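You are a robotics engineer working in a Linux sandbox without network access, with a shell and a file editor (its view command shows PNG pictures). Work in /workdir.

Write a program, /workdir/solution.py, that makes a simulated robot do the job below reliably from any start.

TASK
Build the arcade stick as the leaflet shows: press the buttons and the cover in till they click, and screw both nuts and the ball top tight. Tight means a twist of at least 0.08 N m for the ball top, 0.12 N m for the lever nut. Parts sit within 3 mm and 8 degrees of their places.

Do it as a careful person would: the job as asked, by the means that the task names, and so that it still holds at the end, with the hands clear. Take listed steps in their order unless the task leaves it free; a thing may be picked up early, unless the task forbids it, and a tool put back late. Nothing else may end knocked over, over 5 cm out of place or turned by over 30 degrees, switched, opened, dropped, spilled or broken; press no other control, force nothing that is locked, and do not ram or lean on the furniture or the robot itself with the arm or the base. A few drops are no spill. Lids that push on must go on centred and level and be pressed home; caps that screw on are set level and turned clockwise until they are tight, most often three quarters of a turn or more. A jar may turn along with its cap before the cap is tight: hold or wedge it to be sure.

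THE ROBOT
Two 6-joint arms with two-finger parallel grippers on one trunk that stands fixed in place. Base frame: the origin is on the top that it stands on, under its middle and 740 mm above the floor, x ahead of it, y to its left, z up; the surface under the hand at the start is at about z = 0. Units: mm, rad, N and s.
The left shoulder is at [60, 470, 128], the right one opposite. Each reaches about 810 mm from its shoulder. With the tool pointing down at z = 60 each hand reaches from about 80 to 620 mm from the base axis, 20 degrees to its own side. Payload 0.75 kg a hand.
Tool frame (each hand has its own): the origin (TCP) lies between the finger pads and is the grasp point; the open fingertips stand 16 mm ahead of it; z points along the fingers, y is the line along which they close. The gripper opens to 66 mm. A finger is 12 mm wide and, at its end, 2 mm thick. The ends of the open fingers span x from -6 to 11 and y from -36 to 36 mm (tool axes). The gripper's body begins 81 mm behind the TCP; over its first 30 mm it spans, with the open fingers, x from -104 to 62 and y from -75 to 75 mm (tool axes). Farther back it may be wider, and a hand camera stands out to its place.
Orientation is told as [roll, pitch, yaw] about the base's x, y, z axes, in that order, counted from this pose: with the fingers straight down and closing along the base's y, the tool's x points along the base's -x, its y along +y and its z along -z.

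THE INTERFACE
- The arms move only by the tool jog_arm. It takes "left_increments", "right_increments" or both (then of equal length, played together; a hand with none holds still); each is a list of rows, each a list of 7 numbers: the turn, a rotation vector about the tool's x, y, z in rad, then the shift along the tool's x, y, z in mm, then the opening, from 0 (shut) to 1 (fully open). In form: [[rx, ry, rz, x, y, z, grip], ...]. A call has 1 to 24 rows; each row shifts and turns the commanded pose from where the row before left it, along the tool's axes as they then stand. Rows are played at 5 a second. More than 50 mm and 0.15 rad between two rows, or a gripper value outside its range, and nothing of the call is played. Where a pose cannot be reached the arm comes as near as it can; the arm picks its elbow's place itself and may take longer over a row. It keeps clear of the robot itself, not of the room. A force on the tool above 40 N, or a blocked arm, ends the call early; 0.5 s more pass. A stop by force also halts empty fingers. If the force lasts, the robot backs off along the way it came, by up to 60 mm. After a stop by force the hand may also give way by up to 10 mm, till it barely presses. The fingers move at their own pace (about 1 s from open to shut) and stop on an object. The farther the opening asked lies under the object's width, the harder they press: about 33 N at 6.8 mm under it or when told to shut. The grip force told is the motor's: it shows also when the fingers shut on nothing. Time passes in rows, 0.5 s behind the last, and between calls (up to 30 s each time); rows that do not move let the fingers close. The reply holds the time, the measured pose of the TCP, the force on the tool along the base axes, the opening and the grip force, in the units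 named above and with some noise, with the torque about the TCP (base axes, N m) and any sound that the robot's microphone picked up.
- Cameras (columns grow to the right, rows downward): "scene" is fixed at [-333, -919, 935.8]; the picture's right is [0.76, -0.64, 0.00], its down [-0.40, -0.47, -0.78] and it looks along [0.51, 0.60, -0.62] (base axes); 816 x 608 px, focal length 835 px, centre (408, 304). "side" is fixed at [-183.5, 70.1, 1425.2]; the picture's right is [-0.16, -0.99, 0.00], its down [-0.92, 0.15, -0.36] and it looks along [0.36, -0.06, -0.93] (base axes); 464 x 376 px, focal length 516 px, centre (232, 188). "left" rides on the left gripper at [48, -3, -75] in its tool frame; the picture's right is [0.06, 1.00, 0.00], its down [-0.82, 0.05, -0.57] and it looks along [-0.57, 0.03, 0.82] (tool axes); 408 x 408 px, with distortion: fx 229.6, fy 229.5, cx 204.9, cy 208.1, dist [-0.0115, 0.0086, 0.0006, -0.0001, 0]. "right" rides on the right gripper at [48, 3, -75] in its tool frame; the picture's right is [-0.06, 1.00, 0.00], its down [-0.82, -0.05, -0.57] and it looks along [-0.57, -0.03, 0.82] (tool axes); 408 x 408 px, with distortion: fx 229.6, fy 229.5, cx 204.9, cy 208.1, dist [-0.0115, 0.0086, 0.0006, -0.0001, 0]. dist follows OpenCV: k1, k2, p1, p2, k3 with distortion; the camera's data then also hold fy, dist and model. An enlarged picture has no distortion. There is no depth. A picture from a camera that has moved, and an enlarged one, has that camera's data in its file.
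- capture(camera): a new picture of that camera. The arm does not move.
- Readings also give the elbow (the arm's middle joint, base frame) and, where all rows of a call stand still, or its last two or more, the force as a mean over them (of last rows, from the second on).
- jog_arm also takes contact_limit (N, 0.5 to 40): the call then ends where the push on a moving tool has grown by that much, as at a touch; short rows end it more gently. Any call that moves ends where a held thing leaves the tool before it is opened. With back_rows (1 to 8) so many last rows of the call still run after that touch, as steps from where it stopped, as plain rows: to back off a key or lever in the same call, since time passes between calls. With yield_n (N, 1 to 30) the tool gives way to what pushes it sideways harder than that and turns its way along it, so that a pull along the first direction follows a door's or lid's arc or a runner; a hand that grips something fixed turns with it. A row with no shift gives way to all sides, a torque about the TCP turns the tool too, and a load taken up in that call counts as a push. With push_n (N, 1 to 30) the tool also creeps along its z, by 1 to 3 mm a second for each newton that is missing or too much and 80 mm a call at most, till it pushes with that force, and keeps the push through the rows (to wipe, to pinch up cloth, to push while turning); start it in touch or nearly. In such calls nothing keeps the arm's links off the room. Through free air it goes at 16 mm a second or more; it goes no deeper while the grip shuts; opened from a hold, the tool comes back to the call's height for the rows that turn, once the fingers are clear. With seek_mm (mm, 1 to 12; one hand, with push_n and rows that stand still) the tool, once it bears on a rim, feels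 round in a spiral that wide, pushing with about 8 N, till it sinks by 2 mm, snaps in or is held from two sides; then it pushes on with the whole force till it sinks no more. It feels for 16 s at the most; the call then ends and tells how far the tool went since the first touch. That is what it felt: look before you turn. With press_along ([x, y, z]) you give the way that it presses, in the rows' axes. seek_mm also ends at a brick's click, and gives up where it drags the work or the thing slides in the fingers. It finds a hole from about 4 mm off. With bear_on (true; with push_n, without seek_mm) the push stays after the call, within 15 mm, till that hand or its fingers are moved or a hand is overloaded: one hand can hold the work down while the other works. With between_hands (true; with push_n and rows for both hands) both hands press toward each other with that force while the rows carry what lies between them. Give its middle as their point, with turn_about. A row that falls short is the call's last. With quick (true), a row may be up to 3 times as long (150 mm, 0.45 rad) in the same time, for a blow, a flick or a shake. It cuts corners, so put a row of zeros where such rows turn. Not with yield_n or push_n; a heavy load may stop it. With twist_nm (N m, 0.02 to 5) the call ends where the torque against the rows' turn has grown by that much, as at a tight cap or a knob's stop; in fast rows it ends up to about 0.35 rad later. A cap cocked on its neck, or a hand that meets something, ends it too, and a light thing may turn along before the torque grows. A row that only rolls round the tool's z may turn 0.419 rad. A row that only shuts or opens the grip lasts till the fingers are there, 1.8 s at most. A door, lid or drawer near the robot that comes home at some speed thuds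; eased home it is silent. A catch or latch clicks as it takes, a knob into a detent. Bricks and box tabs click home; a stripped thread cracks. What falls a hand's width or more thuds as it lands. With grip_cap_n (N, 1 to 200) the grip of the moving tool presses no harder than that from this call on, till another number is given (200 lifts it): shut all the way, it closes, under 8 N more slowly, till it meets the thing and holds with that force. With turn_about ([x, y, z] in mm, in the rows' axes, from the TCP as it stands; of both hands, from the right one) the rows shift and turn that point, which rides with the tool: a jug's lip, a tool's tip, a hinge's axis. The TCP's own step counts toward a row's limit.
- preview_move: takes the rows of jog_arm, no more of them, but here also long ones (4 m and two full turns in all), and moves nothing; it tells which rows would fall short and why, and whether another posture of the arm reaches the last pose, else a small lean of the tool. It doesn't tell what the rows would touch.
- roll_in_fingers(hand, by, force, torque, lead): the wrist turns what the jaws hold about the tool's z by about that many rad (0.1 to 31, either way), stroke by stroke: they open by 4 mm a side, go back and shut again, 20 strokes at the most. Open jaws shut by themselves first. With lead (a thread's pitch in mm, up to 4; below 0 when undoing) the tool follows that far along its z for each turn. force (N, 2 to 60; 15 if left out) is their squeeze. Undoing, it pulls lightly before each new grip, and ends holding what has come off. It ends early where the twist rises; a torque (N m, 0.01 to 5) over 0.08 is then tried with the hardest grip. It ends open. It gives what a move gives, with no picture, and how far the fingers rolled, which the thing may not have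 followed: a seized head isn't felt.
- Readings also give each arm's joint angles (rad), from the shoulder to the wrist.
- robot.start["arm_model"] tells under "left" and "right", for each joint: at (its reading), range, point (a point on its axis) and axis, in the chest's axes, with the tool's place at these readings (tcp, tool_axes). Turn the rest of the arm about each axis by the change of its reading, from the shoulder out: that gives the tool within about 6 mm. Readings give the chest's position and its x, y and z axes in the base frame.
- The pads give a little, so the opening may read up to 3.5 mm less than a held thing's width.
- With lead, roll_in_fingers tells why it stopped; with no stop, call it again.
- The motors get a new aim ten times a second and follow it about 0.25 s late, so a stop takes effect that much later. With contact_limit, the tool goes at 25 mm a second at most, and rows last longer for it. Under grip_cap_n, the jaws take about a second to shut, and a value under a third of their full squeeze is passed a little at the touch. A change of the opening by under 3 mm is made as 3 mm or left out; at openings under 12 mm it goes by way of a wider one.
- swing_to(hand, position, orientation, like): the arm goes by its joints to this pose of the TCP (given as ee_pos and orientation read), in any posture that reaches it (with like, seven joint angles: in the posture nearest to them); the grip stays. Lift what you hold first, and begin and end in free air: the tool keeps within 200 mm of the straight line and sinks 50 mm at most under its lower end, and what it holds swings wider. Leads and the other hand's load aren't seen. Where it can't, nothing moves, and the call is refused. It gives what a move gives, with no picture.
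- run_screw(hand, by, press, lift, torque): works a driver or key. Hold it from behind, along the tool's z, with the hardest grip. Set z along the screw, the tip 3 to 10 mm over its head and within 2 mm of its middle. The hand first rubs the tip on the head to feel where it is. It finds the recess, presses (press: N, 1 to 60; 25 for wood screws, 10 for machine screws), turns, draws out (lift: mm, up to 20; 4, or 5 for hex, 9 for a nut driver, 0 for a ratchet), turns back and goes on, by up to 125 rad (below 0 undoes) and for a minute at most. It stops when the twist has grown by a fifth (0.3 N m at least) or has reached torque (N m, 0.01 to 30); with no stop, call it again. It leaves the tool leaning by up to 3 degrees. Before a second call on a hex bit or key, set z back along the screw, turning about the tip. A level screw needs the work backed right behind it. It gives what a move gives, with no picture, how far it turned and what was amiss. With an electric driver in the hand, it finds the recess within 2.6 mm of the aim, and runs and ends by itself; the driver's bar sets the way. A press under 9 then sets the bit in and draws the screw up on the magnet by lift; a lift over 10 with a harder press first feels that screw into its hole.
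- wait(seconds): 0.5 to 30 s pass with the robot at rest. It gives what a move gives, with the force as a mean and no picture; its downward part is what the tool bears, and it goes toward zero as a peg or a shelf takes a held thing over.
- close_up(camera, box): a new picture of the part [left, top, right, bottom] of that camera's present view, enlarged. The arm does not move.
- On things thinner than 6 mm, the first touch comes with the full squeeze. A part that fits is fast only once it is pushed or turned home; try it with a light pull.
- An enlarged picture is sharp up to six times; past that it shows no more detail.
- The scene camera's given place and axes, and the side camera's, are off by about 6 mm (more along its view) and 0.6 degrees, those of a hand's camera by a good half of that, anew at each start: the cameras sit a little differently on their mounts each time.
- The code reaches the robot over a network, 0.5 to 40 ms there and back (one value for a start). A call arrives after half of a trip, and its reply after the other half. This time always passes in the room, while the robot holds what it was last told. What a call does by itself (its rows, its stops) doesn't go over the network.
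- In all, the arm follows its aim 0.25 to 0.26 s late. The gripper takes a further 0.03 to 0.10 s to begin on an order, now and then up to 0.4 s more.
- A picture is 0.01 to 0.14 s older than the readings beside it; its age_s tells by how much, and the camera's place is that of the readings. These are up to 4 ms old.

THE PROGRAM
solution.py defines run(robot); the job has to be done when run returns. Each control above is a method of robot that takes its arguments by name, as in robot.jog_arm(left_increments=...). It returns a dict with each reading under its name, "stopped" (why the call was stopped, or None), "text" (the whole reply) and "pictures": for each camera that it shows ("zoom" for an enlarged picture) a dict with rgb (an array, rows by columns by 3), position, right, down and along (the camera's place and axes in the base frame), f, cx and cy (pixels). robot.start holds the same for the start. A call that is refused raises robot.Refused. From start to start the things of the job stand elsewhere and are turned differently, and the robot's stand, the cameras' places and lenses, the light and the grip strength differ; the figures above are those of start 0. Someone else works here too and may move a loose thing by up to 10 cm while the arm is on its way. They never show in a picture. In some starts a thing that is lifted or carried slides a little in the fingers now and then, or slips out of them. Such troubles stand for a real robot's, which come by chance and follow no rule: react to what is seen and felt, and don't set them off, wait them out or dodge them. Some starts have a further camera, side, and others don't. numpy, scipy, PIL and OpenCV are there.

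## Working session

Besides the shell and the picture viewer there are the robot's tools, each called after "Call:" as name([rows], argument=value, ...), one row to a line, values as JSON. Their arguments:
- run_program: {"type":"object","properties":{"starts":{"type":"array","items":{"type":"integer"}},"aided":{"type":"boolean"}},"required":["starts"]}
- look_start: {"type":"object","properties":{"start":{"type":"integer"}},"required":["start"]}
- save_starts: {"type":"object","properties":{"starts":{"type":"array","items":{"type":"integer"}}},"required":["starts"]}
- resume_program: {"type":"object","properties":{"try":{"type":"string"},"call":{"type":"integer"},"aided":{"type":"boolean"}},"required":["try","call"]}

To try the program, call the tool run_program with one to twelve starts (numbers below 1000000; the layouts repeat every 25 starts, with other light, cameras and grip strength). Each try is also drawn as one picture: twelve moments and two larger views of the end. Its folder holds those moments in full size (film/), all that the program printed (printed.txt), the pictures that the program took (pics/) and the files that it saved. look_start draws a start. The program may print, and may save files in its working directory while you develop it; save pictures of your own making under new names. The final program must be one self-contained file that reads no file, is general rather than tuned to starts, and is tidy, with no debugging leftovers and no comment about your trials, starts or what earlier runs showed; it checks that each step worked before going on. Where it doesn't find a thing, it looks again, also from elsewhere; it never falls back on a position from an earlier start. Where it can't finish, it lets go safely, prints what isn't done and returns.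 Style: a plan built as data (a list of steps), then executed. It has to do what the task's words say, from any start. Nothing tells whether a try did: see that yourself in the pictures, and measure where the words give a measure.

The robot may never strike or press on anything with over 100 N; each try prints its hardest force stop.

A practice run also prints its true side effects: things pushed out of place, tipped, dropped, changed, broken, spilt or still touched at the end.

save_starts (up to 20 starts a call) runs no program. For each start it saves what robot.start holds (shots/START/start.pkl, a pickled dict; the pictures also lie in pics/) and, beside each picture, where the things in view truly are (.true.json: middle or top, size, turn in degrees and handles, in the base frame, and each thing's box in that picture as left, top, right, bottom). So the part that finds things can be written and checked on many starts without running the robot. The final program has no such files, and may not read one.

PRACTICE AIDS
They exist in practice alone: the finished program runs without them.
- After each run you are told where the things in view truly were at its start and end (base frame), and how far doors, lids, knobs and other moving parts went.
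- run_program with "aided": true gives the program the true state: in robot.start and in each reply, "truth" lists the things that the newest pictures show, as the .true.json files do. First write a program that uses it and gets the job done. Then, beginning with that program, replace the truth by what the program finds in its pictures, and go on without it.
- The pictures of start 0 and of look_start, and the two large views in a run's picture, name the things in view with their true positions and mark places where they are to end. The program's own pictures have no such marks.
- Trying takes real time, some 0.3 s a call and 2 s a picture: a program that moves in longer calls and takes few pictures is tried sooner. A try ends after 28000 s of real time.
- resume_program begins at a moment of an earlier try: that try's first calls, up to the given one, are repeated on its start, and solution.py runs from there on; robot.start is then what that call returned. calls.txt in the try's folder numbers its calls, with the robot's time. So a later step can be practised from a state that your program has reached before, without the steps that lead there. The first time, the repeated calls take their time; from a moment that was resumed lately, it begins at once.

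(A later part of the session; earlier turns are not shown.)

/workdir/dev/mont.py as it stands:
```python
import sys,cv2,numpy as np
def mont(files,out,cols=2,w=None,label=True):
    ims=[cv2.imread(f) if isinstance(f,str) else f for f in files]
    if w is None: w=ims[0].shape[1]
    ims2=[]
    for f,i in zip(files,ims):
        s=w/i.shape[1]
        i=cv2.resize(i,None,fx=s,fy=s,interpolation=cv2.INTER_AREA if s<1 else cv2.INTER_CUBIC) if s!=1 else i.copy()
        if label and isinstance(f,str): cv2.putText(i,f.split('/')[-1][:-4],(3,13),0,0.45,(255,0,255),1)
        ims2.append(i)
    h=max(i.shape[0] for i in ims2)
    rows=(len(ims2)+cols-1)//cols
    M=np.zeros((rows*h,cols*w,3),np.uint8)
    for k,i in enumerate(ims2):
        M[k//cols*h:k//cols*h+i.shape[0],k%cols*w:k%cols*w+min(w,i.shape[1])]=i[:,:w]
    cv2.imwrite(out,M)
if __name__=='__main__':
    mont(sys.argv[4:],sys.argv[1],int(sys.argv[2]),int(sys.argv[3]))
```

```bash
cd /workdir && ls -la . src dev && wc -l src/*.py && cat dev/build.sh
```

```text
.:
total 72
drwxr-xr-x 10 agent agent  4096 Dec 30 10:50 .
drwxr-xr-x 22 root  root   4096 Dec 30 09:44 ..
drwxr-xr-x  2 agent agent  4096 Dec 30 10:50 __pycache__
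drwxr-xr-x  2 agent agent  4096 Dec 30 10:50 dev
drwxr-xr-x  2 agent agent  4096 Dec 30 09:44 pics
drwxr-xr-x  9 agent agent  4096 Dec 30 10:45 runs
drwxr-xr-x 42 agent agent  4096 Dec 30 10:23 shots
-rw-r--r--  1 agent agent 28009 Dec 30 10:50 solution.py
drwxr-xr-x  2 agent agent  4096 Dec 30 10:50 src
drwxr-xr-x  3 agent agent  4096 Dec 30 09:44 start0
drwxr-xr-x  2 agent agent  4096 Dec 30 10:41 v

dev:
total 104
drwxr-xr-x  2 agent agent  4096 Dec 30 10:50 .
drwxr-xr-x 10 agent agent  4096 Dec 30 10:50 ..
-rw-r--r--  1 agent agent  1214 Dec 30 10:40 a1.py
-rw-r--r--  1 agent agent  1902 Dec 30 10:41 a2.py
-rw-r--r--  1 agent agent  2435 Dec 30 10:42 a3.py
-rw-r--r--  1 agent agent  1438 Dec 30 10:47 a4.py
-rwxr-xr-x  1 agent agent   185 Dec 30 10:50 build.sh
-rw-r--r--  1 agent agent  1270 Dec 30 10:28 e1.py
-rw-r--r--  1 agent agent  1793 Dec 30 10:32 e2.py
-rw-r--r--  1 agent agent  1197 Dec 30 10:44 e3.py
-rw-r--r--  1 agent agent  2579 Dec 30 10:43 f1.py
-rw-r--r--  1 agent agent  3678 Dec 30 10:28 kin0.py
-rw-r--r--  1 agent agent  2135 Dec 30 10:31 m1.py
-rw-r--r--  1 agent agent  1451 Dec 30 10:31 m2.py
-rw-r--r--  1 agent agent   836 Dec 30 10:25 mont.py
-rw-r--r--  1 agent agent 28009 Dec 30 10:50 sol.py
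-rw-r--r--  1 agent agent   518 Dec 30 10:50 t1.py
-rw-r--r--  1 agent agent   397 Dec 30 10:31 util.py
-rw-r--r--  1 agent agent  5846 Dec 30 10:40 vis0.py

src:
total 44
drwxr-xr-x  2 agent agent  4096 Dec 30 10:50 .
drwxr-xr-x 10 agent agent  4096 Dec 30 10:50 ..
-rw-r--r--  1 agent agent  5785 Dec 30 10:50 a_geometry.py
-rw-r--r--  1 agent agent  9173 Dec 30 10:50 b_vision.py
-rw-r--r--  1 agent agent 13051 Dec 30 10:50 c_hand.py
  178 src/a_geometry.py
  179 src/b_vision.py
  279 src/c_hand.py
  636 total
#!/bin/bash
# usage: dev/build.sh [extra files appended]
cd /workdir; cat src/*.py "$@" > solution.py; cat src/*.py > dev/sol.py; python3 -m py_compile solution.py && wc -l solution.py
```

```bash
cd /workdir && cat src/a_geometry.py src/b_vision.py
```

```text
"""Builds the arcade stick of the leaflet with two arms and their hand cameras.

Each arm first calibrates itself against the case.  Every part is then found, picked, measured
in the fingers, brought to its place on the case as the camera sees it, seated and checked.
Units are mm, rad, N and s; a pose is a 4 x 4 matrix.
"""
from dataclasses import dataclass, field

import cv2
import numpy as np
from scipy.optimize import least_squares
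from scipy.spatial.transform import Rotation

DEG = np.pi / 180
DOWN = np.diag([-1.0, 1.0, -1.0])
UP = np.array([0.0, 0.0, 1.0])


class Trouble(Exception):
    """A step did not work out."""


# ---------------------------------------------------------------- poses

def turn(vector):
    return cv2.Rodrigues(np.array(vector, float))[0]


def turn_of(matrix):
    return Rotation.from_matrix(matrix[:3, :3]).as_rotvec()


def pose(rotation, position):
    matrix = np.eye(4)
    matrix[:3, :3], matrix[:3, 3] = rotation, position
    return matrix


def shift(x, y, z):
    return pose(np.eye(3), (x, y, z))


def level(x, y, z, yaw=0.0):
    return pose(turn(UP * yaw), (x, y, z))


def twist(step):
    """The pose of a shift (first three numbers) and a rotation vector (last three)."""
    return pose(turn(step[3:]), step[:3])


def twist_of(matrix):
    return np.r_[matrix[:3, 3], turn_of(matrix)]


def inverse(matrix):
    return pose(matrix[:3, :3].T, -matrix[:3, :3].T @ matrix[:3, 3])


def carry(matrix, points):
    return np.asarray(points, float) @ matrix[:3, :3].T + matrix[:3, 3]


def from_axes(axes, position):
    left, _, right = np.linalg.svd(np.array(axes, float).T)
    return pose(left @ right, position)


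def tool_pose(position, yaw, pitch=0.0):
    """Fingers down; the camera looks along yaw, and a positive pitch leans the fingers that way."""
    return pose(turn(UP * yaw) @ turn((0, -pitch, 0)) @ DOWN, position)


def yaw_of(matrix):
    return np.arctan2(-matrix[0, 1], matrix[1, 1])


def tilt_of(matrix):
    return np.arccos(min(1.0, abs(matrix[2, 2])))


def wrap(angle, period=2 * np.pi):
    return (angle + period / 2) % period - period / 2


def length(vectors):
    return np.linalg.norm(vectors, axis=-1)


def unit(vectors):
    return vectors / (length(vectors)[..., None] + 1e-12)


# ---------------------------------------------------------------- shapes

@dataclass
class Prism:
    """An upright box with rounded corners; a cylinder where the rounding takes the whole width."""
    wide: float
    deep: float
    low: float
    high: float
    rounding: float = 0.0
    x: float = 0.0
    y: float = 0.0

    def distance(self, points):
        dx = np.abs(points[..., 0] - self.x) - self.wide / 2 + self.rounding
        dy = np.abs(points[..., 1] - self.y) - self.deep / 2 + self.rounding
        side = np.hypot(np.maximum(dx, 0), np.maximum(dy, 0)) + np.minimum(np.maximum(dx, dy), 0) - self.rounding
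        cap = np.maximum(self.low - points[..., 2], points[..., 2] - self.high)
        return np.hypot(np.maximum(side, 0), np.maximum(cap, 0)) + np.minimum(np.maximum(side, cap), 0)

    def rim(self, z, step):
        """Rows of point and tangent round the prism at a height, counterclockwise."""
        a, b, r = self.wide / 2 - self.rounding, self.deep / 2 - self.rounding, self.rounding
        rows = []
        for k, (x, y) in enumerate(((a, b), (-a, b), (-a, -b), (a, -b))):
            t = (k + spread(r * np.pi / 2, step)) * np.pi / 2
            rows.append(np.c_[x + r * np.cos(t), y + r * np.sin(t), 0 * t, -np.sin(t), np.cos(t), 0 * t])
            out = np.array([-np.sin(k * np.pi / 2), np.cos(k * np.pi / 2), 0]) * r
            end = (-x, y, 0) if k % 2 == 0 else (x, -y, 0)
            rows.append(stroke(out + (x, y, 0), out + end, step))
        return np.vstack(rows) + (self.x, self.y, z, 0, 0, 0)

    def edges(self, eye, step):
        rows = [self.rim(self.high, step)]
        if self.high > self.low:
            rows.append(self.rim(self.low, step))
            fine = self.rim(0.0, 0.25)
            facing = np.cross(fine[:, 3:], UP) @ eye > (np.cross(fine[:, 3:], UP) * fine[:, :3]).sum(1)
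            for x, y in fine[facing != np.roll(facing, 1), :2]:
                rows.append(stroke((x, y, self.low), (x, y, self.high), step))
        return np.vstack(rows)


@dataclass
class Sphere:
    radius: float
    z: float

    def distance(self, points):
        return length(points - UP * self.z) - self.radius

    def edges(self, eye, step):
        sight = eye - UP * self.z
        ratio = self.radius / length(sight)
        across = unit(np.cross(sight, (0.1, 1.0, 0.2)))
        over = unit(np.cross(sight, across))
        t = 2 * np.pi * spread(2 * np.pi * self.radius, step)[:, None]
        ring = self.radius * np.sqrt(1 - ratio ** 2) * (np.cos(t) * across + np.sin(t) * over)
        return np.c_[UP * self.z + sight * ratio ** 2 + ring, np.cos(t) * over - np.sin(t) * across]


def cylinder(diameter, low, high, x=0.0, y=0.0):
    return Prism(diameter, diameter, low, high, diameter / 2, x, y)


def spread(size, step):
    count = int(size / step + 0.5)
    return (np.arange(count) + 0.5) / max(count, 1)


def stroke(start, end, step):
    start, end = np.array(start, float), np.array(end, float)
    t = spread(length(end - start), step)[:, None]
    return np.c_[start + t * (end - start), 0 * t + unit(end - start)]


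def distance_to(solids, points):
    return np.min([solid.distance(points) for solid in solids], axis=0)


def hidden(solids, eye, points):
    """Which points lie behind or in the solids, as seen from the eye."""
    along = np.r_[np.arange(0.0, 12, 0.75), np.arange(12.0, 70, 2)]
    rays = points[:, None] + along[:, None] * unit(eye - points)[:, None]
    return distance_to(solids, rays).min(1) < -0.15


# ---------------------------------------------------------------- pictures

class View:
    """A picture, its lens, and the pose of its camera."""

    def __init__(self, picture):
        self.rgb = picture["rgb"]
        self.focal = np.array([picture["f"], picture.get("fy", picture["f"])])
        self.centre = np.array([picture["cx"], picture["cy"]]) - 0.5
        self.dist = np.array(picture.get("dist", np.zeros(5)), float)
        self.told = from_axes([picture["right"], picture["down"], picture["along"]], picture["position"])
        self.pose = self.told
        self.joints = None
        self.free = np.ones(self.rgb.shape[:2], np.float32)
        logs = np.log(cv2.GaussianBlur(self.rgb.astype(np.float32), (0, 0), 0.6) + 20)
        red, green, blue = cv2.split(logs)
        self.tones = np.dstack([(red + green + blue) / 3, 2 * (red - blue), 2 * green - red - blue])

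    def pixels(self, points):
        """Where points given in the camera's frame show."""
        flat = points[..., :2] / np.maximum(points[..., 2:], 1)
        x, y = flat[..., :1], flat[..., 1:]
        r2 = np.minimum(x * x + y * y, 3)
        k1, k2, p1, p2, k3 = self.dist
        skew = np.concatenate([2 * p1 * x * y + p2 * (r2 + 2 * x * x), p1 * (r2 + 2 * y * y) + 2 * p2 * x * y], -1)
        return (flat * (1 + r2 * (k1 + r2 * (k2 + r2 * k3))) + skew) * self.focal + self.centre

    def sample(self, image, pixels, border=cv2.BORDER_REPLICATE):
        grid = np.atleast_3d(pixels.astype(np.float32)).reshape(len(pixels), -1, 2)
        values = cv2.remap(image, grid, None, cv2.INTER_LINEAR, borderMode=border)
        return values.reshape(pixels.shape[:-1] + image.shape[2:])

    def shows(self, points):
        """Which points of the camera's frame are in the picture and not behind the fingers."""
        return (points[..., 2] > 20) & (self.sample(self.free, self.pixels(points), cv2.BORDER_CONSTANT) > 0.99)

    def cover(self, polygon, margin):
        corners = np.round(np.clip(self.pixels(polygon), -4000, 4000)).astype(np.int32)
        cv2.fillPoly(self.free, [corners], 0)
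        cv2.polylines(self.free, [corners], True, 0, max(1, int(2 * margin)))


@dataclass
class Fit:
    """A model's pose in the camera's frame, with how well its edges were found."""
    seen: np.ndarray
    weight: np.ndarray
    matched: int
    tried: int

    @property
    def share(self):
        return self.matched / max(self.tried, 1)


def find_edges(view, pixels, normals, contrast, reach):
    """The likeliest edge along each normal: its offset and how far it is to be trusted."""
    offsets = np.arange(-int(4 * reach) - 3, int(4 * reach) + 4) * 0.5
    tones = view.sample(view.tones, pixels[:, None] + offsets[:, None] * normals[:, None])
    change, offsets = tones[:, 2:] - tones[:, :-2], offsets[1:-1]
    strength = np.where(contrast.any(1)[:, None], np.maximum((change * contrast[:, None]).sum(2), 0), length(change))
    peak = (strength[:, 1:-1] >= strength[:, :-2]) & (strength[:, 1:-1] > strength[:, 2:])
    score = (np.minimum(strength, 0.25 + 0.1 * strength) * np.exp(-0.5 * (offsets / reach) ** 2))[:, 1:-1] * peak
    row, best = np.arange(len(pixels)), score.argmax(1)
    before, top, after = (strength[row, best + k] for k in range(3))
    fine = 0.25 * np.clip((before - after) / (before - 2 * top + after - 1e-9), -1, 1)
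    return offsets[best + 1] + fine, peak[row, best] * np.clip((top - 0.02) / 0.1, 0, 1)


def fit_edges(view, edges, prior, sigma, reaches, start=None):
    """Moves a model onto the picture's edges.

    edges(seen) gives rows of point, tangent and expected contrast in the model's frame; prior is the
    expected pose in the camera's frame, sigma its spread, and reaches are the search widths in pixels.
    """
    seen = prior if start is None else start
    stiffness = np.diag(1 / np.array(sigma, float) ** 2)
    rows = None
    for stage, reach in enumerate(reaches):
        if stage % 2 == 0:
            rows = edges(seen)
        if len(rows) < 6:
            return Fit(seen, np.zeros((6, 6)), 0, len(rows))
        points = rows[:, :3]
        pixels = view.pixels(carry(seen, points))
        along = unit(view.pixels(carry(seen, points + 0.1 * rows[:, 3:6])) - pixels)
        normals = np.c_[-along[:, 1], along[:, 0]]
        offsets, trust = find_edges(view, pixels, normals, rows[:, 6:], reach)
        goals = pixels + offsets[:, None] * normals
        for _ in range(3):
            spots = carry(seen, points)
            miss = ((view.pixels(spots) - goals) * normals).sum(1)
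            pull = normals * view.focal / spots[:, 2:]
            pull = np.c_[pull, -(pull * spots[:, :2]).sum(1) / spots[:, 2]] @ seen[:3, :3]
            slope = np.c_[pull, np.cross(points, pull)]
            share = trust / (1 + (3 * miss / reach) ** 2) ** 2 / max(1, reach / 2) ** 2
            weight = slope.T @ (slope * share[:, None])
            gradient = slope.T @ (share * miss) + stiffness @ twist_of(inverse(prior) @ seen)
            seen = seen @ twist(-np.linalg.solve(weight + stiffness, gradient))
    return Fit(seen, weight, int(((trust > 0.15) & (np.abs(miss) < reaches[-1] / 2)).sum()), len(rows))


def with_contrast(rows, contrast=(0.0, 0.0, 0.0)):
    return np.c_[rows, np.tile(contrast, (len(rows), 1))]


def flatten(view, seen, xs, ys):
    """The picture laid onto the plane z = 0 of a frame: its pixels, and where it is seen."""
    x, y = np.meshgrid(xs, ys)
    points = carry(seen, np.dstack([x, y, 0 * x]))
    return view.pixels(points), (view.shows(points) & (length(points) < 620)).astype(np.float32)


# ---------------------------------------------------------------- the case

CASE_HEIGHT = 50.0
LARGE_HOLES = [(-6, -17), (-6, -58), (35, -5), (35, -46), (76, -5), (76, -46), (117, -12), (117, -53)]
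SMALL_HOLES = [(35, 62), (76, 62), (117, 62)]
BOARD_POCKET = Prism(76, 44, 0, 0, 0.01, -82, 62)
LEVER_POCKET = Prism(58, 58, 0, 0, 0.01, -92, -26)
STUDS = [(-92, 14), (-92, -66)]
CASE_BODY = Prism(300, 190, -CASE_HEIGHT, 0, 12)
OPENINGS = ([cylinder(30.4, 0, 0, *hole) for hole in LARGE_HOLES]
            + [cylinder(24.4, 0, 0, *hole) for hole in SMALL_HOLES] + [BOARD_POCKET, LEVER_POCKET])
STRIPE = [(150, 43.7), (-24.5, 43.7), (-42.8, 19), (-42.8, -58), (-60.5, -74), (-150, -74),
          (-150, -83), (-59.5, -83), (-40.5, -65), (-40.5, 18), (-23.5, 34.8), (150, 34.8)]
DARKER, LESS_ORANGE = (-1.0, 0.0, 0.0), (-0.4, -0.9, 0.0)
STRIPE_EDGES = [((148, 43.7), (-22, 43.7), DARKER), ((-22, 34.8), (148, 34.8), LESS_ORANGE),
                ((-61, -74), (-148, -74), DARKER), ((-148, -82.9), (-61, -82.9), LESS_ORANGE),
                ((-40.5, -56), (-40.5, 17), DARKER), ((-42.8, 17), (-42.8, -56), DARKER)]
CASE_EDGES = np.vstack([with_contrast(shape.rim(0, 2.5)) for shape in OPENINGS + [CASE_BODY]]
                       + [with_contrast(stroke((*a, 0), (*b, 0), 2.5), tone) for a, b, tone in STRIPE_EDGES])


def band_pass(image, known):
    def mean(width):
        return cv2.GaussianBlur(image * known, (0, 0), width) / (cv2.GaussianBlur(known, (0, 0), width) + 1e-3)
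    return (mean(1) - mean(6)) * known


def case_pattern():
    """How warm the colours of the case's top are, in cells of 2 mm."""
    x, y = np.meshgrid(np.arange(-149.5, 150), np.arange(-94.5, 95))
    warmth = (distance_to(OPENINGS, np.dstack([x, y, 0 * x])) <= 0).astype(np.float32)
    cv2.fillPoly(warmth, [np.round(np.array(STRIPE) + (149.5, 94.5)).astype(np.int32)], 3)
    warmth = cv2.resize(warmth, None, fx=0.5, fy=0.5, interpolation=cv2.INTER_AREA)
    return band_pass(warmth, np.ones_like(warmth))


def search_case(view, seen, reach, yaws):
    """Rough poses of the case near an expected one, the best match first."""
    pattern = case_pattern()
    found = []
    for yaw in yaws:
        for scale in (-0.06, 0.0, 0.06):
            trial = seen @ level(0, 0, scale * inverse(seen)[2, 3], yaw)
            pixels, known = flatten(view, trial, np.arange(-149.0 - reach, 150 + reach, 2),
                                    np.arange(-94.0 - reach, 95 + reach, 2))
            warmth = np.clip(band_pass(view.sample(view.tones, pixels)[..., 1], known), -0.5, 0.5)
            energy = ((cv2.matchTemplate(warmth ** 2, np.ones_like(pattern), cv2.TM_CCORR) + 5)
                      * (cv2.matchTemplate(known, pattern ** 2, cv2.TM_CCORR) + 50))
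            _, score, _, (i, j) = cv2.minMaxLoc(cv2.matchTemplate(warmth, pattern, cv2.TM_CCORR) / np.sqrt(energy))
            found.append((score, trial @ shift(2 * i - reach, 2 * j - reach, 0)))
    return [trial for _, trial in sorted(found, key=lambda entry: -entry[0])]


def case_edges(view, covers=()):
    """The edges of the case that show; covers are pairs of a pose on the case and solids."""
    def edges(seen):
        rows = CASE_EDGES[view.shows(carry(seen, CASE_EDGES[:, :3]))]
        for place, solids in covers:
            into = inverse(place)
            points = carry(into, rows[:, :3])
            near = np.flatnonzero(distance_to(solids, points) < 70)
            rows = np.delete(rows, near[hidden(solids, (into @ inverse(seen))[:3, 3], points[near])], 0)
        return rows
    return edges
```

```bash
cd /workdir && cat src/c_hand.py dev/t1.py dev/util.py
```

```text
# ---------------------------------------------------------------- arms

LIVE_JOINTS = [0, 1, 3, 4, 5, 6]
FULL_OPENING = 66.0
TIP = 16.0
FINGER = np.array([[9.9, 13.54, -10], [5.0, 1.52, TIP], [5.0, 0, TIP], [-4.9, -0.11, 15.8], [-16.1, 3.0, -15]])
FINGER_SHADOW = np.array([[17, 40, -42], [10, 13.6, -10], [5, 1.6, TIP], [5, 0, TIP], [-5, -0.1, TIP],
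                          [-31, 7, -57], [-20, 40, -57]])


def finger(outline, width, side):
    return (outline + (0, width / 2, 0)) * (1, side, 1)


class Chain:
    """The kinematics of an arm as its motors read it."""

    def __init__(self, model, chest):
        self.at = np.array(model["at"])[LIVE_JOINTS]
        self.limits = np.array(model["range"])[LIVE_JOINTS]
        self.points = carry(chest, model["point"])[LIVE_JOINTS]
        self.axes = unit(np.array(model["axis"])[LIVE_JOINTS] @ chest[:3, :3].T)
        self.tool = chest @ from_axes(model["tool_axes"], model["tcp"])
        self.shoulder = self.points[1]

    def frames(self, joints):
        """The tool's pose, and a point on the axis of each joint with that axis."""
        rotation, origin = np.eye(3), np.zeros(3)
        points, axes = [], []
        for point, axis, angle in zip(self.points, self.axes, joints - self.at):
            points.append(rotation @ point + origin)
            axes.append(rotation @ axis)
            rotation = rotation @ turn(axis * angle)
            origin = points[-1] - rotation @ point
        return pose(rotation, origin) @ self.tool, np.array(points), np.array(axes)

    def forward(self, joints):
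        return self.frames(joints)[0]

    def jacobian(self, joints):
        tool, points, axes = self.frames(joints)
        return tool, np.vstack([np.cross(axes, tool[:3, 3] - points).T, axes.T])

    def bearing(self, position):
        return np.arctan2(*(position - self.shoulder)[1::-1])

    def solve(self, goal, seed=None):
        """The joint angles for a pose, or None where the arm does not reach it."""
        if seed is None:
            seed = self.at.copy()
            seed[0] += self.axes[0, 2] * wrap(self.bearing(goal[:3, 3]) - self.bearing(self.tool[:3, 3]))
            tool, _, axes = self.frames(seed)
            seed[5] = wrap(seed[5] + axes[5, 2] * wrap(yaw_of(goal) - yaw_of(tool)))
        joints = np.array(seed, float)
        scale = np.array([1, 1, 1, 200, 200, 200.0])
        for _ in range(30):
            tool, slope = self.jacobian(joints)
            miss = scale * np.r_[goal[:3, 3] - tool[:3, 3], turn_of(goal[:3, :3] @ tool[:3, :3].T)]
            if length(miss) < 0.003:
                return joints
            slope = slope * scale[:, None]
            step = np.linalg.solve(slope.T @ slope + np.eye(6), slope.T @ miss)
            joints += step * min(1, 0.4 / np.abs(step).max())
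        return None

    def load(self, joints):
        """How heavily the arm's weight bears on the shoulder."""
        _, points, axes = self.frames(joints)
        outward = np.cross(axes[1], UP)
        return (0.75 * (points[2] - points[1]) + 1.35 * (points[4] - points[1])) @ outward / 300


class Hand:
    """An arm with its gripper and camera.  Poses are true ones, as far as the calibration tells."""

    ERROR_SPREAD = np.r_[np.array([1, 1, 1.5, 3, 3, 3]) * DEG, 2, 2, 2, 0.3 * DEG, 0.3 * DEG, 0.01 * DEG,
                         4, 4, 4, np.full(3, 0.4 * DEG), 0.1 * DEG]

    def __init__(self, robot, side):
        start = robot.start
        self.robot, self.side = robot, side
        self.chain = Chain(start["arm_model"][side], from_axes(start["chest axes"], start["chest position"]))
        self.note(start)
        self.told_mount = inverse(self.chain.forward(self.joints)) @ View(start["pictures"][side]).told
        self.errors = np.zeros(len(self.ERROR_SPREAD))
        self.command = None
        self.grip = 1.0
        self.way = np.zeros(6)
        self.learnt = np.zeros((2, 6))
        self.held = None

    # what the readings mean

    def note(self, reply):
        self.reply = reply
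        told = pose(Rotation.from_euler("xyz", self.reading("orientation")).as_matrix() @ DOWN, self.reading("ee_pos"))
        rough = np.array(self.reading("joint angles"))[LIVE_JOINTS]
        fine = self.chain.solve(told, rough)
        self.joints = rough if fine is None else fine
        self.width = self.reading("width")
        return reply

    def reading(self, name):
        return self.reply[f"{self.side}_{name}"]

    def bias(self, joints):
        return self.errors[:6] + np.eye(6)[1] * self.errors[18] * self.chain.load(joints)

    @property
    def base(self):
        foot = shift(*self.chain.shoulder)
        return foot @ twist(self.errors[6:12]) @ inverse(foot)

    @property
    def mount(self):
        return self.told_mount @ twist(self.errors[12:18])

    def pose_at(self, joints):
        return self.base @ self.chain.forward(joints + self.bias(joints))

    @property
    def pose(self):
        return self.pose_at(self.joints)

    def joints_for(self, goal, seed=None):
        true = self.chain.solve(inverse(self.base) @ goal, None if seed is None else seed + self.errors[:6])
        return None if true is None else true - self.bias(true)

    # seeing

    def look(self, box=None):
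        if box is None:
            return self.view_of(self.robot.capture(camera=self.side)["pictures"][self.side])
        return self.view_of(self.robot.close_up(camera=self.side, box=box)["pictures"]["zoom"])

    def view_of(self, picture):
        view = View(picture)
        joints = self.chain.solve(view.told @ inverse(self.told_mount), self.joints)
        view.joints = self.joints = self.joints if joints is None else joints
        view.pose = self.pose @ self.mount
        margin = (1.0 if self.errors.any() else 7.0) * view.focal[0] / 100
        for side in (-1, 1):
            view.cover(carry(inverse(self.mount), finger(FINGER_SHADOW, self.width, side)), margin)
        view.free[:2] = view.free[-2:] = view.free[:, :2] = view.free[:, -2:] = 0
        return view

    def find_fingers(self, view):
        """Fits the outline of the open fingers, which tells how the camera sits on the gripper."""
        rows = []
        for side in (-1, 1):
            corners = finger(FINGER, self.width, side)[::side]
            rows += [stroke(a, b, 0.7) for a, b in zip(corners, corners[1:])]
        rows = with_contrast(np.vstack(rows), DARKER)
        bare = View.__new__(View)
        bare.__dict__.update(view.__dict__, free=np.ones_like(view.free))
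        prior, sigma = inverse(self.told_mount), (4, 4, 4, 0.5 * DEG, 0.5 * DEG, 0.5 * DEG)
        fits = [fit_edges(bare, lambda seen: rows[bare.shows(carry(seen, rows[:, :3]))], prior, sigma,
                          (12, 8, 5, 3, 2, 1.5), prior @ shift(x, y, 0)) for x in (-5, 0, 5) for y in (-5, 0, 5)]
        return max(fits, key=lambda fit: fit.matched)

    # moving

    def lag(self, joints, way):
        """How far each joint stays from its command when it last moved the given way (+1 or -1)."""
        load = self.chain.load(joints)
        sag = np.array([0, 5 + 8 * load, 5, 0, 1.5, 0])
        friction = np.array([2.7, 7.5 + 4.8 * abs(load), 9, 3.5, 4.5, 4.3])
        learnt = self.learnt[0] * (1 - way) / 2 + self.learnt[1] * (1 + way) / 2
        return (sag - way * friction) / 1000 + learnt

    def anchor(self):
        """Gives the arm a command that is known, without moving it; only in free air."""
        self.way = np.zeros(6)
        command = self.chain.forward(self.joints - self.lag(self.joints, self.way))
        self.note(self.robot.swing_to(hand=self.side, position=command[:3, 3].tolist(), like=self.reading("joint angles"),
                                      orientation=Rotation.from_matrix(command[:3, :3] @ DOWN).as_euler("xyz").tolist()))
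        self.command = command

    def jog(self, rows, **options):
        return self.note(self.robot.jog_arm(**{self.side + "_increments": rows}, **options))

    def send(self, commands, **options):
        """Plays commanded joint angles, a row each; tells whether they were played to the end."""
        rows = []
        for joints in commands:
            goal = self.chain.forward(joints)
            step = twist_of(inverse(self.command) @ goal)
            count = int(max(length(step[:3]) / 48, length(step[3:]) / 0.145)) + 1
            start = self.command
            for k in range(1, count + 1):
                between = start @ twist(step * k / count)
                row = twist_of(inverse(self.command) @ between)
                rows.append([*row[3:].tolist(), *row[:3].tolist(), self.grip])
                self.command = between
        for first in range(0, len(rows), 24):
            if self.jog(rows[first:first + 24], **options)["stopped"]:
                self.command = None
                return False
        return True

    def follow(self, path, rest=1, extra=0.0, **options):
        """Leads the joints through a path of readings, making up for their sag and friction."""
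        if self.command is None:
            self.anchor()
        commands, last = [], self.joints
        for joints in path:
            change = joints - last
            self.way = np.where(np.abs(change) > 0.0006, np.sign(change), self.way if len(commands) else 0)
            last = np.where(np.abs(change) > 0.0006, joints, last)
            commands.append(joints - self.lag(joints, self.way) + extra)
        return self.send(commands + commands[-1:] * rest, **options)

    def learn(self, goal, start):
        moved = (np.abs(goal - start) > 0.004) & (self.way != 0)
        for row, way in enumerate((-1, 1)):
            self.learnt[row] += 0.4 * np.clip(self.joints - goal, -0.008, 0.008) * (moved & (self.way == way))

    def route(self, goal, start=None, pace=35.0):
        """Joint angles on the way to goal joint angles, along an arc round the shoulder."""
        start = self.joints if start is None else start
        ends = np.array([self.chain.forward(joints)[:3, 3] for joints in (start, goal)])
        bearings = np.unwrap([self.chain.bearing(end) for end in ends])
        radii = length((ends - self.chain.shoulder)[:, :2])
        size = max(length(ends[1] - ends[0]) / pace, np.abs(goal - start).max() / 0.11)
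        count = int(1.3 * size) + 1
        path = []
        for t in np.arange(1, count) / count:
            t = t - 0.3 * np.sin(2 * np.pi * t) / (2 * np.pi)
            seed = start + t * (goal - start)
            bearing, radius, z = (a + t * (b - a) for a, b in (bearings, radii, ends[:, 2]))
            x, y = self.chain.shoulder[:2] + radius * np.array([np.cos(bearing), np.sin(bearing)])
            joints = self.chain.solve(pose(self.chain.forward(seed)[:3, :3], (x, y, z)), seed)
            path.append(seed if joints is None else joints)
        return path + [goal]

    def go(self, goal, pace=35.0, rest=1):
        """Moves through free air to a pose near the present posture."""
        joints, start = self.joints_for(goal, self.joints), self.joints
        if joints is None:
            raise Trouble(f"the {self.side} hand cannot reach there")
        if not self.follow(self.route(joints, pace=pace), rest):
            raise Trouble(f"the {self.side} hand was stopped: {self.reply['stopped']}")
        self.learn(joints, start)

    def set_opening(self, width, rows=4):
        self.grip = float(np.clip(width / FULL_OPENING, 0, 1))
        self.jog([[0, 0, 0, 0, 0, 0, self.grip]] * rows)


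def calibrate(hands, fingers, sightings, case):
    """Finds the arms' errors and the case's pose that best explain the sightings of both."""
    def root(fit, shift_floor, turn_floor, scale):
        floor = np.diag(np.repeat([shift_floor, turn_floor], 3) ** 2)
        spread_ = np.linalg.inv(fit.weight + np.diag([1e-3] * 3 + [10] * 3)) * scale ** 2 + floor
        return np.linalg.cholesky(np.linalg.inv(spread_)).T

    finger_roots = [root(fingers[hand], 0.1, 0.1 * DEG, 1.0) for hand in hands]
    case_roots = [root(fit, 0.35, 0.1 * DEG, 1.5) for _, _, fit in sightings]
    size = len(Hand.ERROR_SPREAD)

    def apply(values):
        for k, hand in enumerate(hands):
            hand.errors = values[3 + k * size:3 + (k + 1) * size] * Hand.ERROR_SPREAD
        return case @ level(10 * values[0], 10 * values[1], 0, 3 * DEG * values[2])

    def misses(values):
        placed = apply(values)
        rows = [values[:3] / 5, values[3:]]
        rows += [scale @ twist_of(inverse(fingers[hand].seen) @ inverse(hand.mount))
                 for hand, scale in zip(hands, finger_roots)]
        for (hand, joints, fit), scale in zip(sightings, case_roots):
            miss = scale @ twist_of(inverse(hand.pose_at(joints) @ hand.mount @ fit.seen) @ placed)
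            rows.append(miss / (1 + miss @ miss / 100) ** 0.25)
        return np.concatenate(rows)

    first = np.concatenate([np.zeros(3)] + [hand.errors / Hand.ERROR_SPREAD for hand in hands])
    return apply(least_squares(misses, first, method="lm", xtol=1e-4, ftol=1e-4).x)
from util import *
from sol import *
import time
np.set_printoptions(precision=2,suppress=True,linewidth=170)
class R: pass
for s in range(0,40,2):
    r=R(); r.start=pickle.load(open(f'shots/{s}/start.pkl','rb'))
    for side in ('left','right'):
        h=Hand(r,side); v=h.view_of(r.start['pictures'][side]); t=time.time(); f=h.find_fingers(v)
        x=twist_of(inverse(h.told_mount)@inverse(f.seen)); print(s,side,f.matched,f.tried,x[:3],x[3:]/DEG,h.told_mount[:3,3],round(time.time()-t,2),end=' | ')
    print()
import cv2,json,numpy as np,sys,pickle
sys.path.insert(0,'/workdir/dev')
from mont import mont
def load(f):
    p=json.load(open(f+'.json')); p={k:(np.array(v) if isinstance(v,list) else v) for k,v in p.items()}
    p['rgb']=cv2.imread(f+'.png')[:,:,::-1].copy(); return p
def save(f,rgb): cv2.imwrite(f,np.ascontiguousarray(np.clip(rgb,0,255).astype(np.uint8)[:,:,::-1]) if rgb.ndim==3 else rgb)
```

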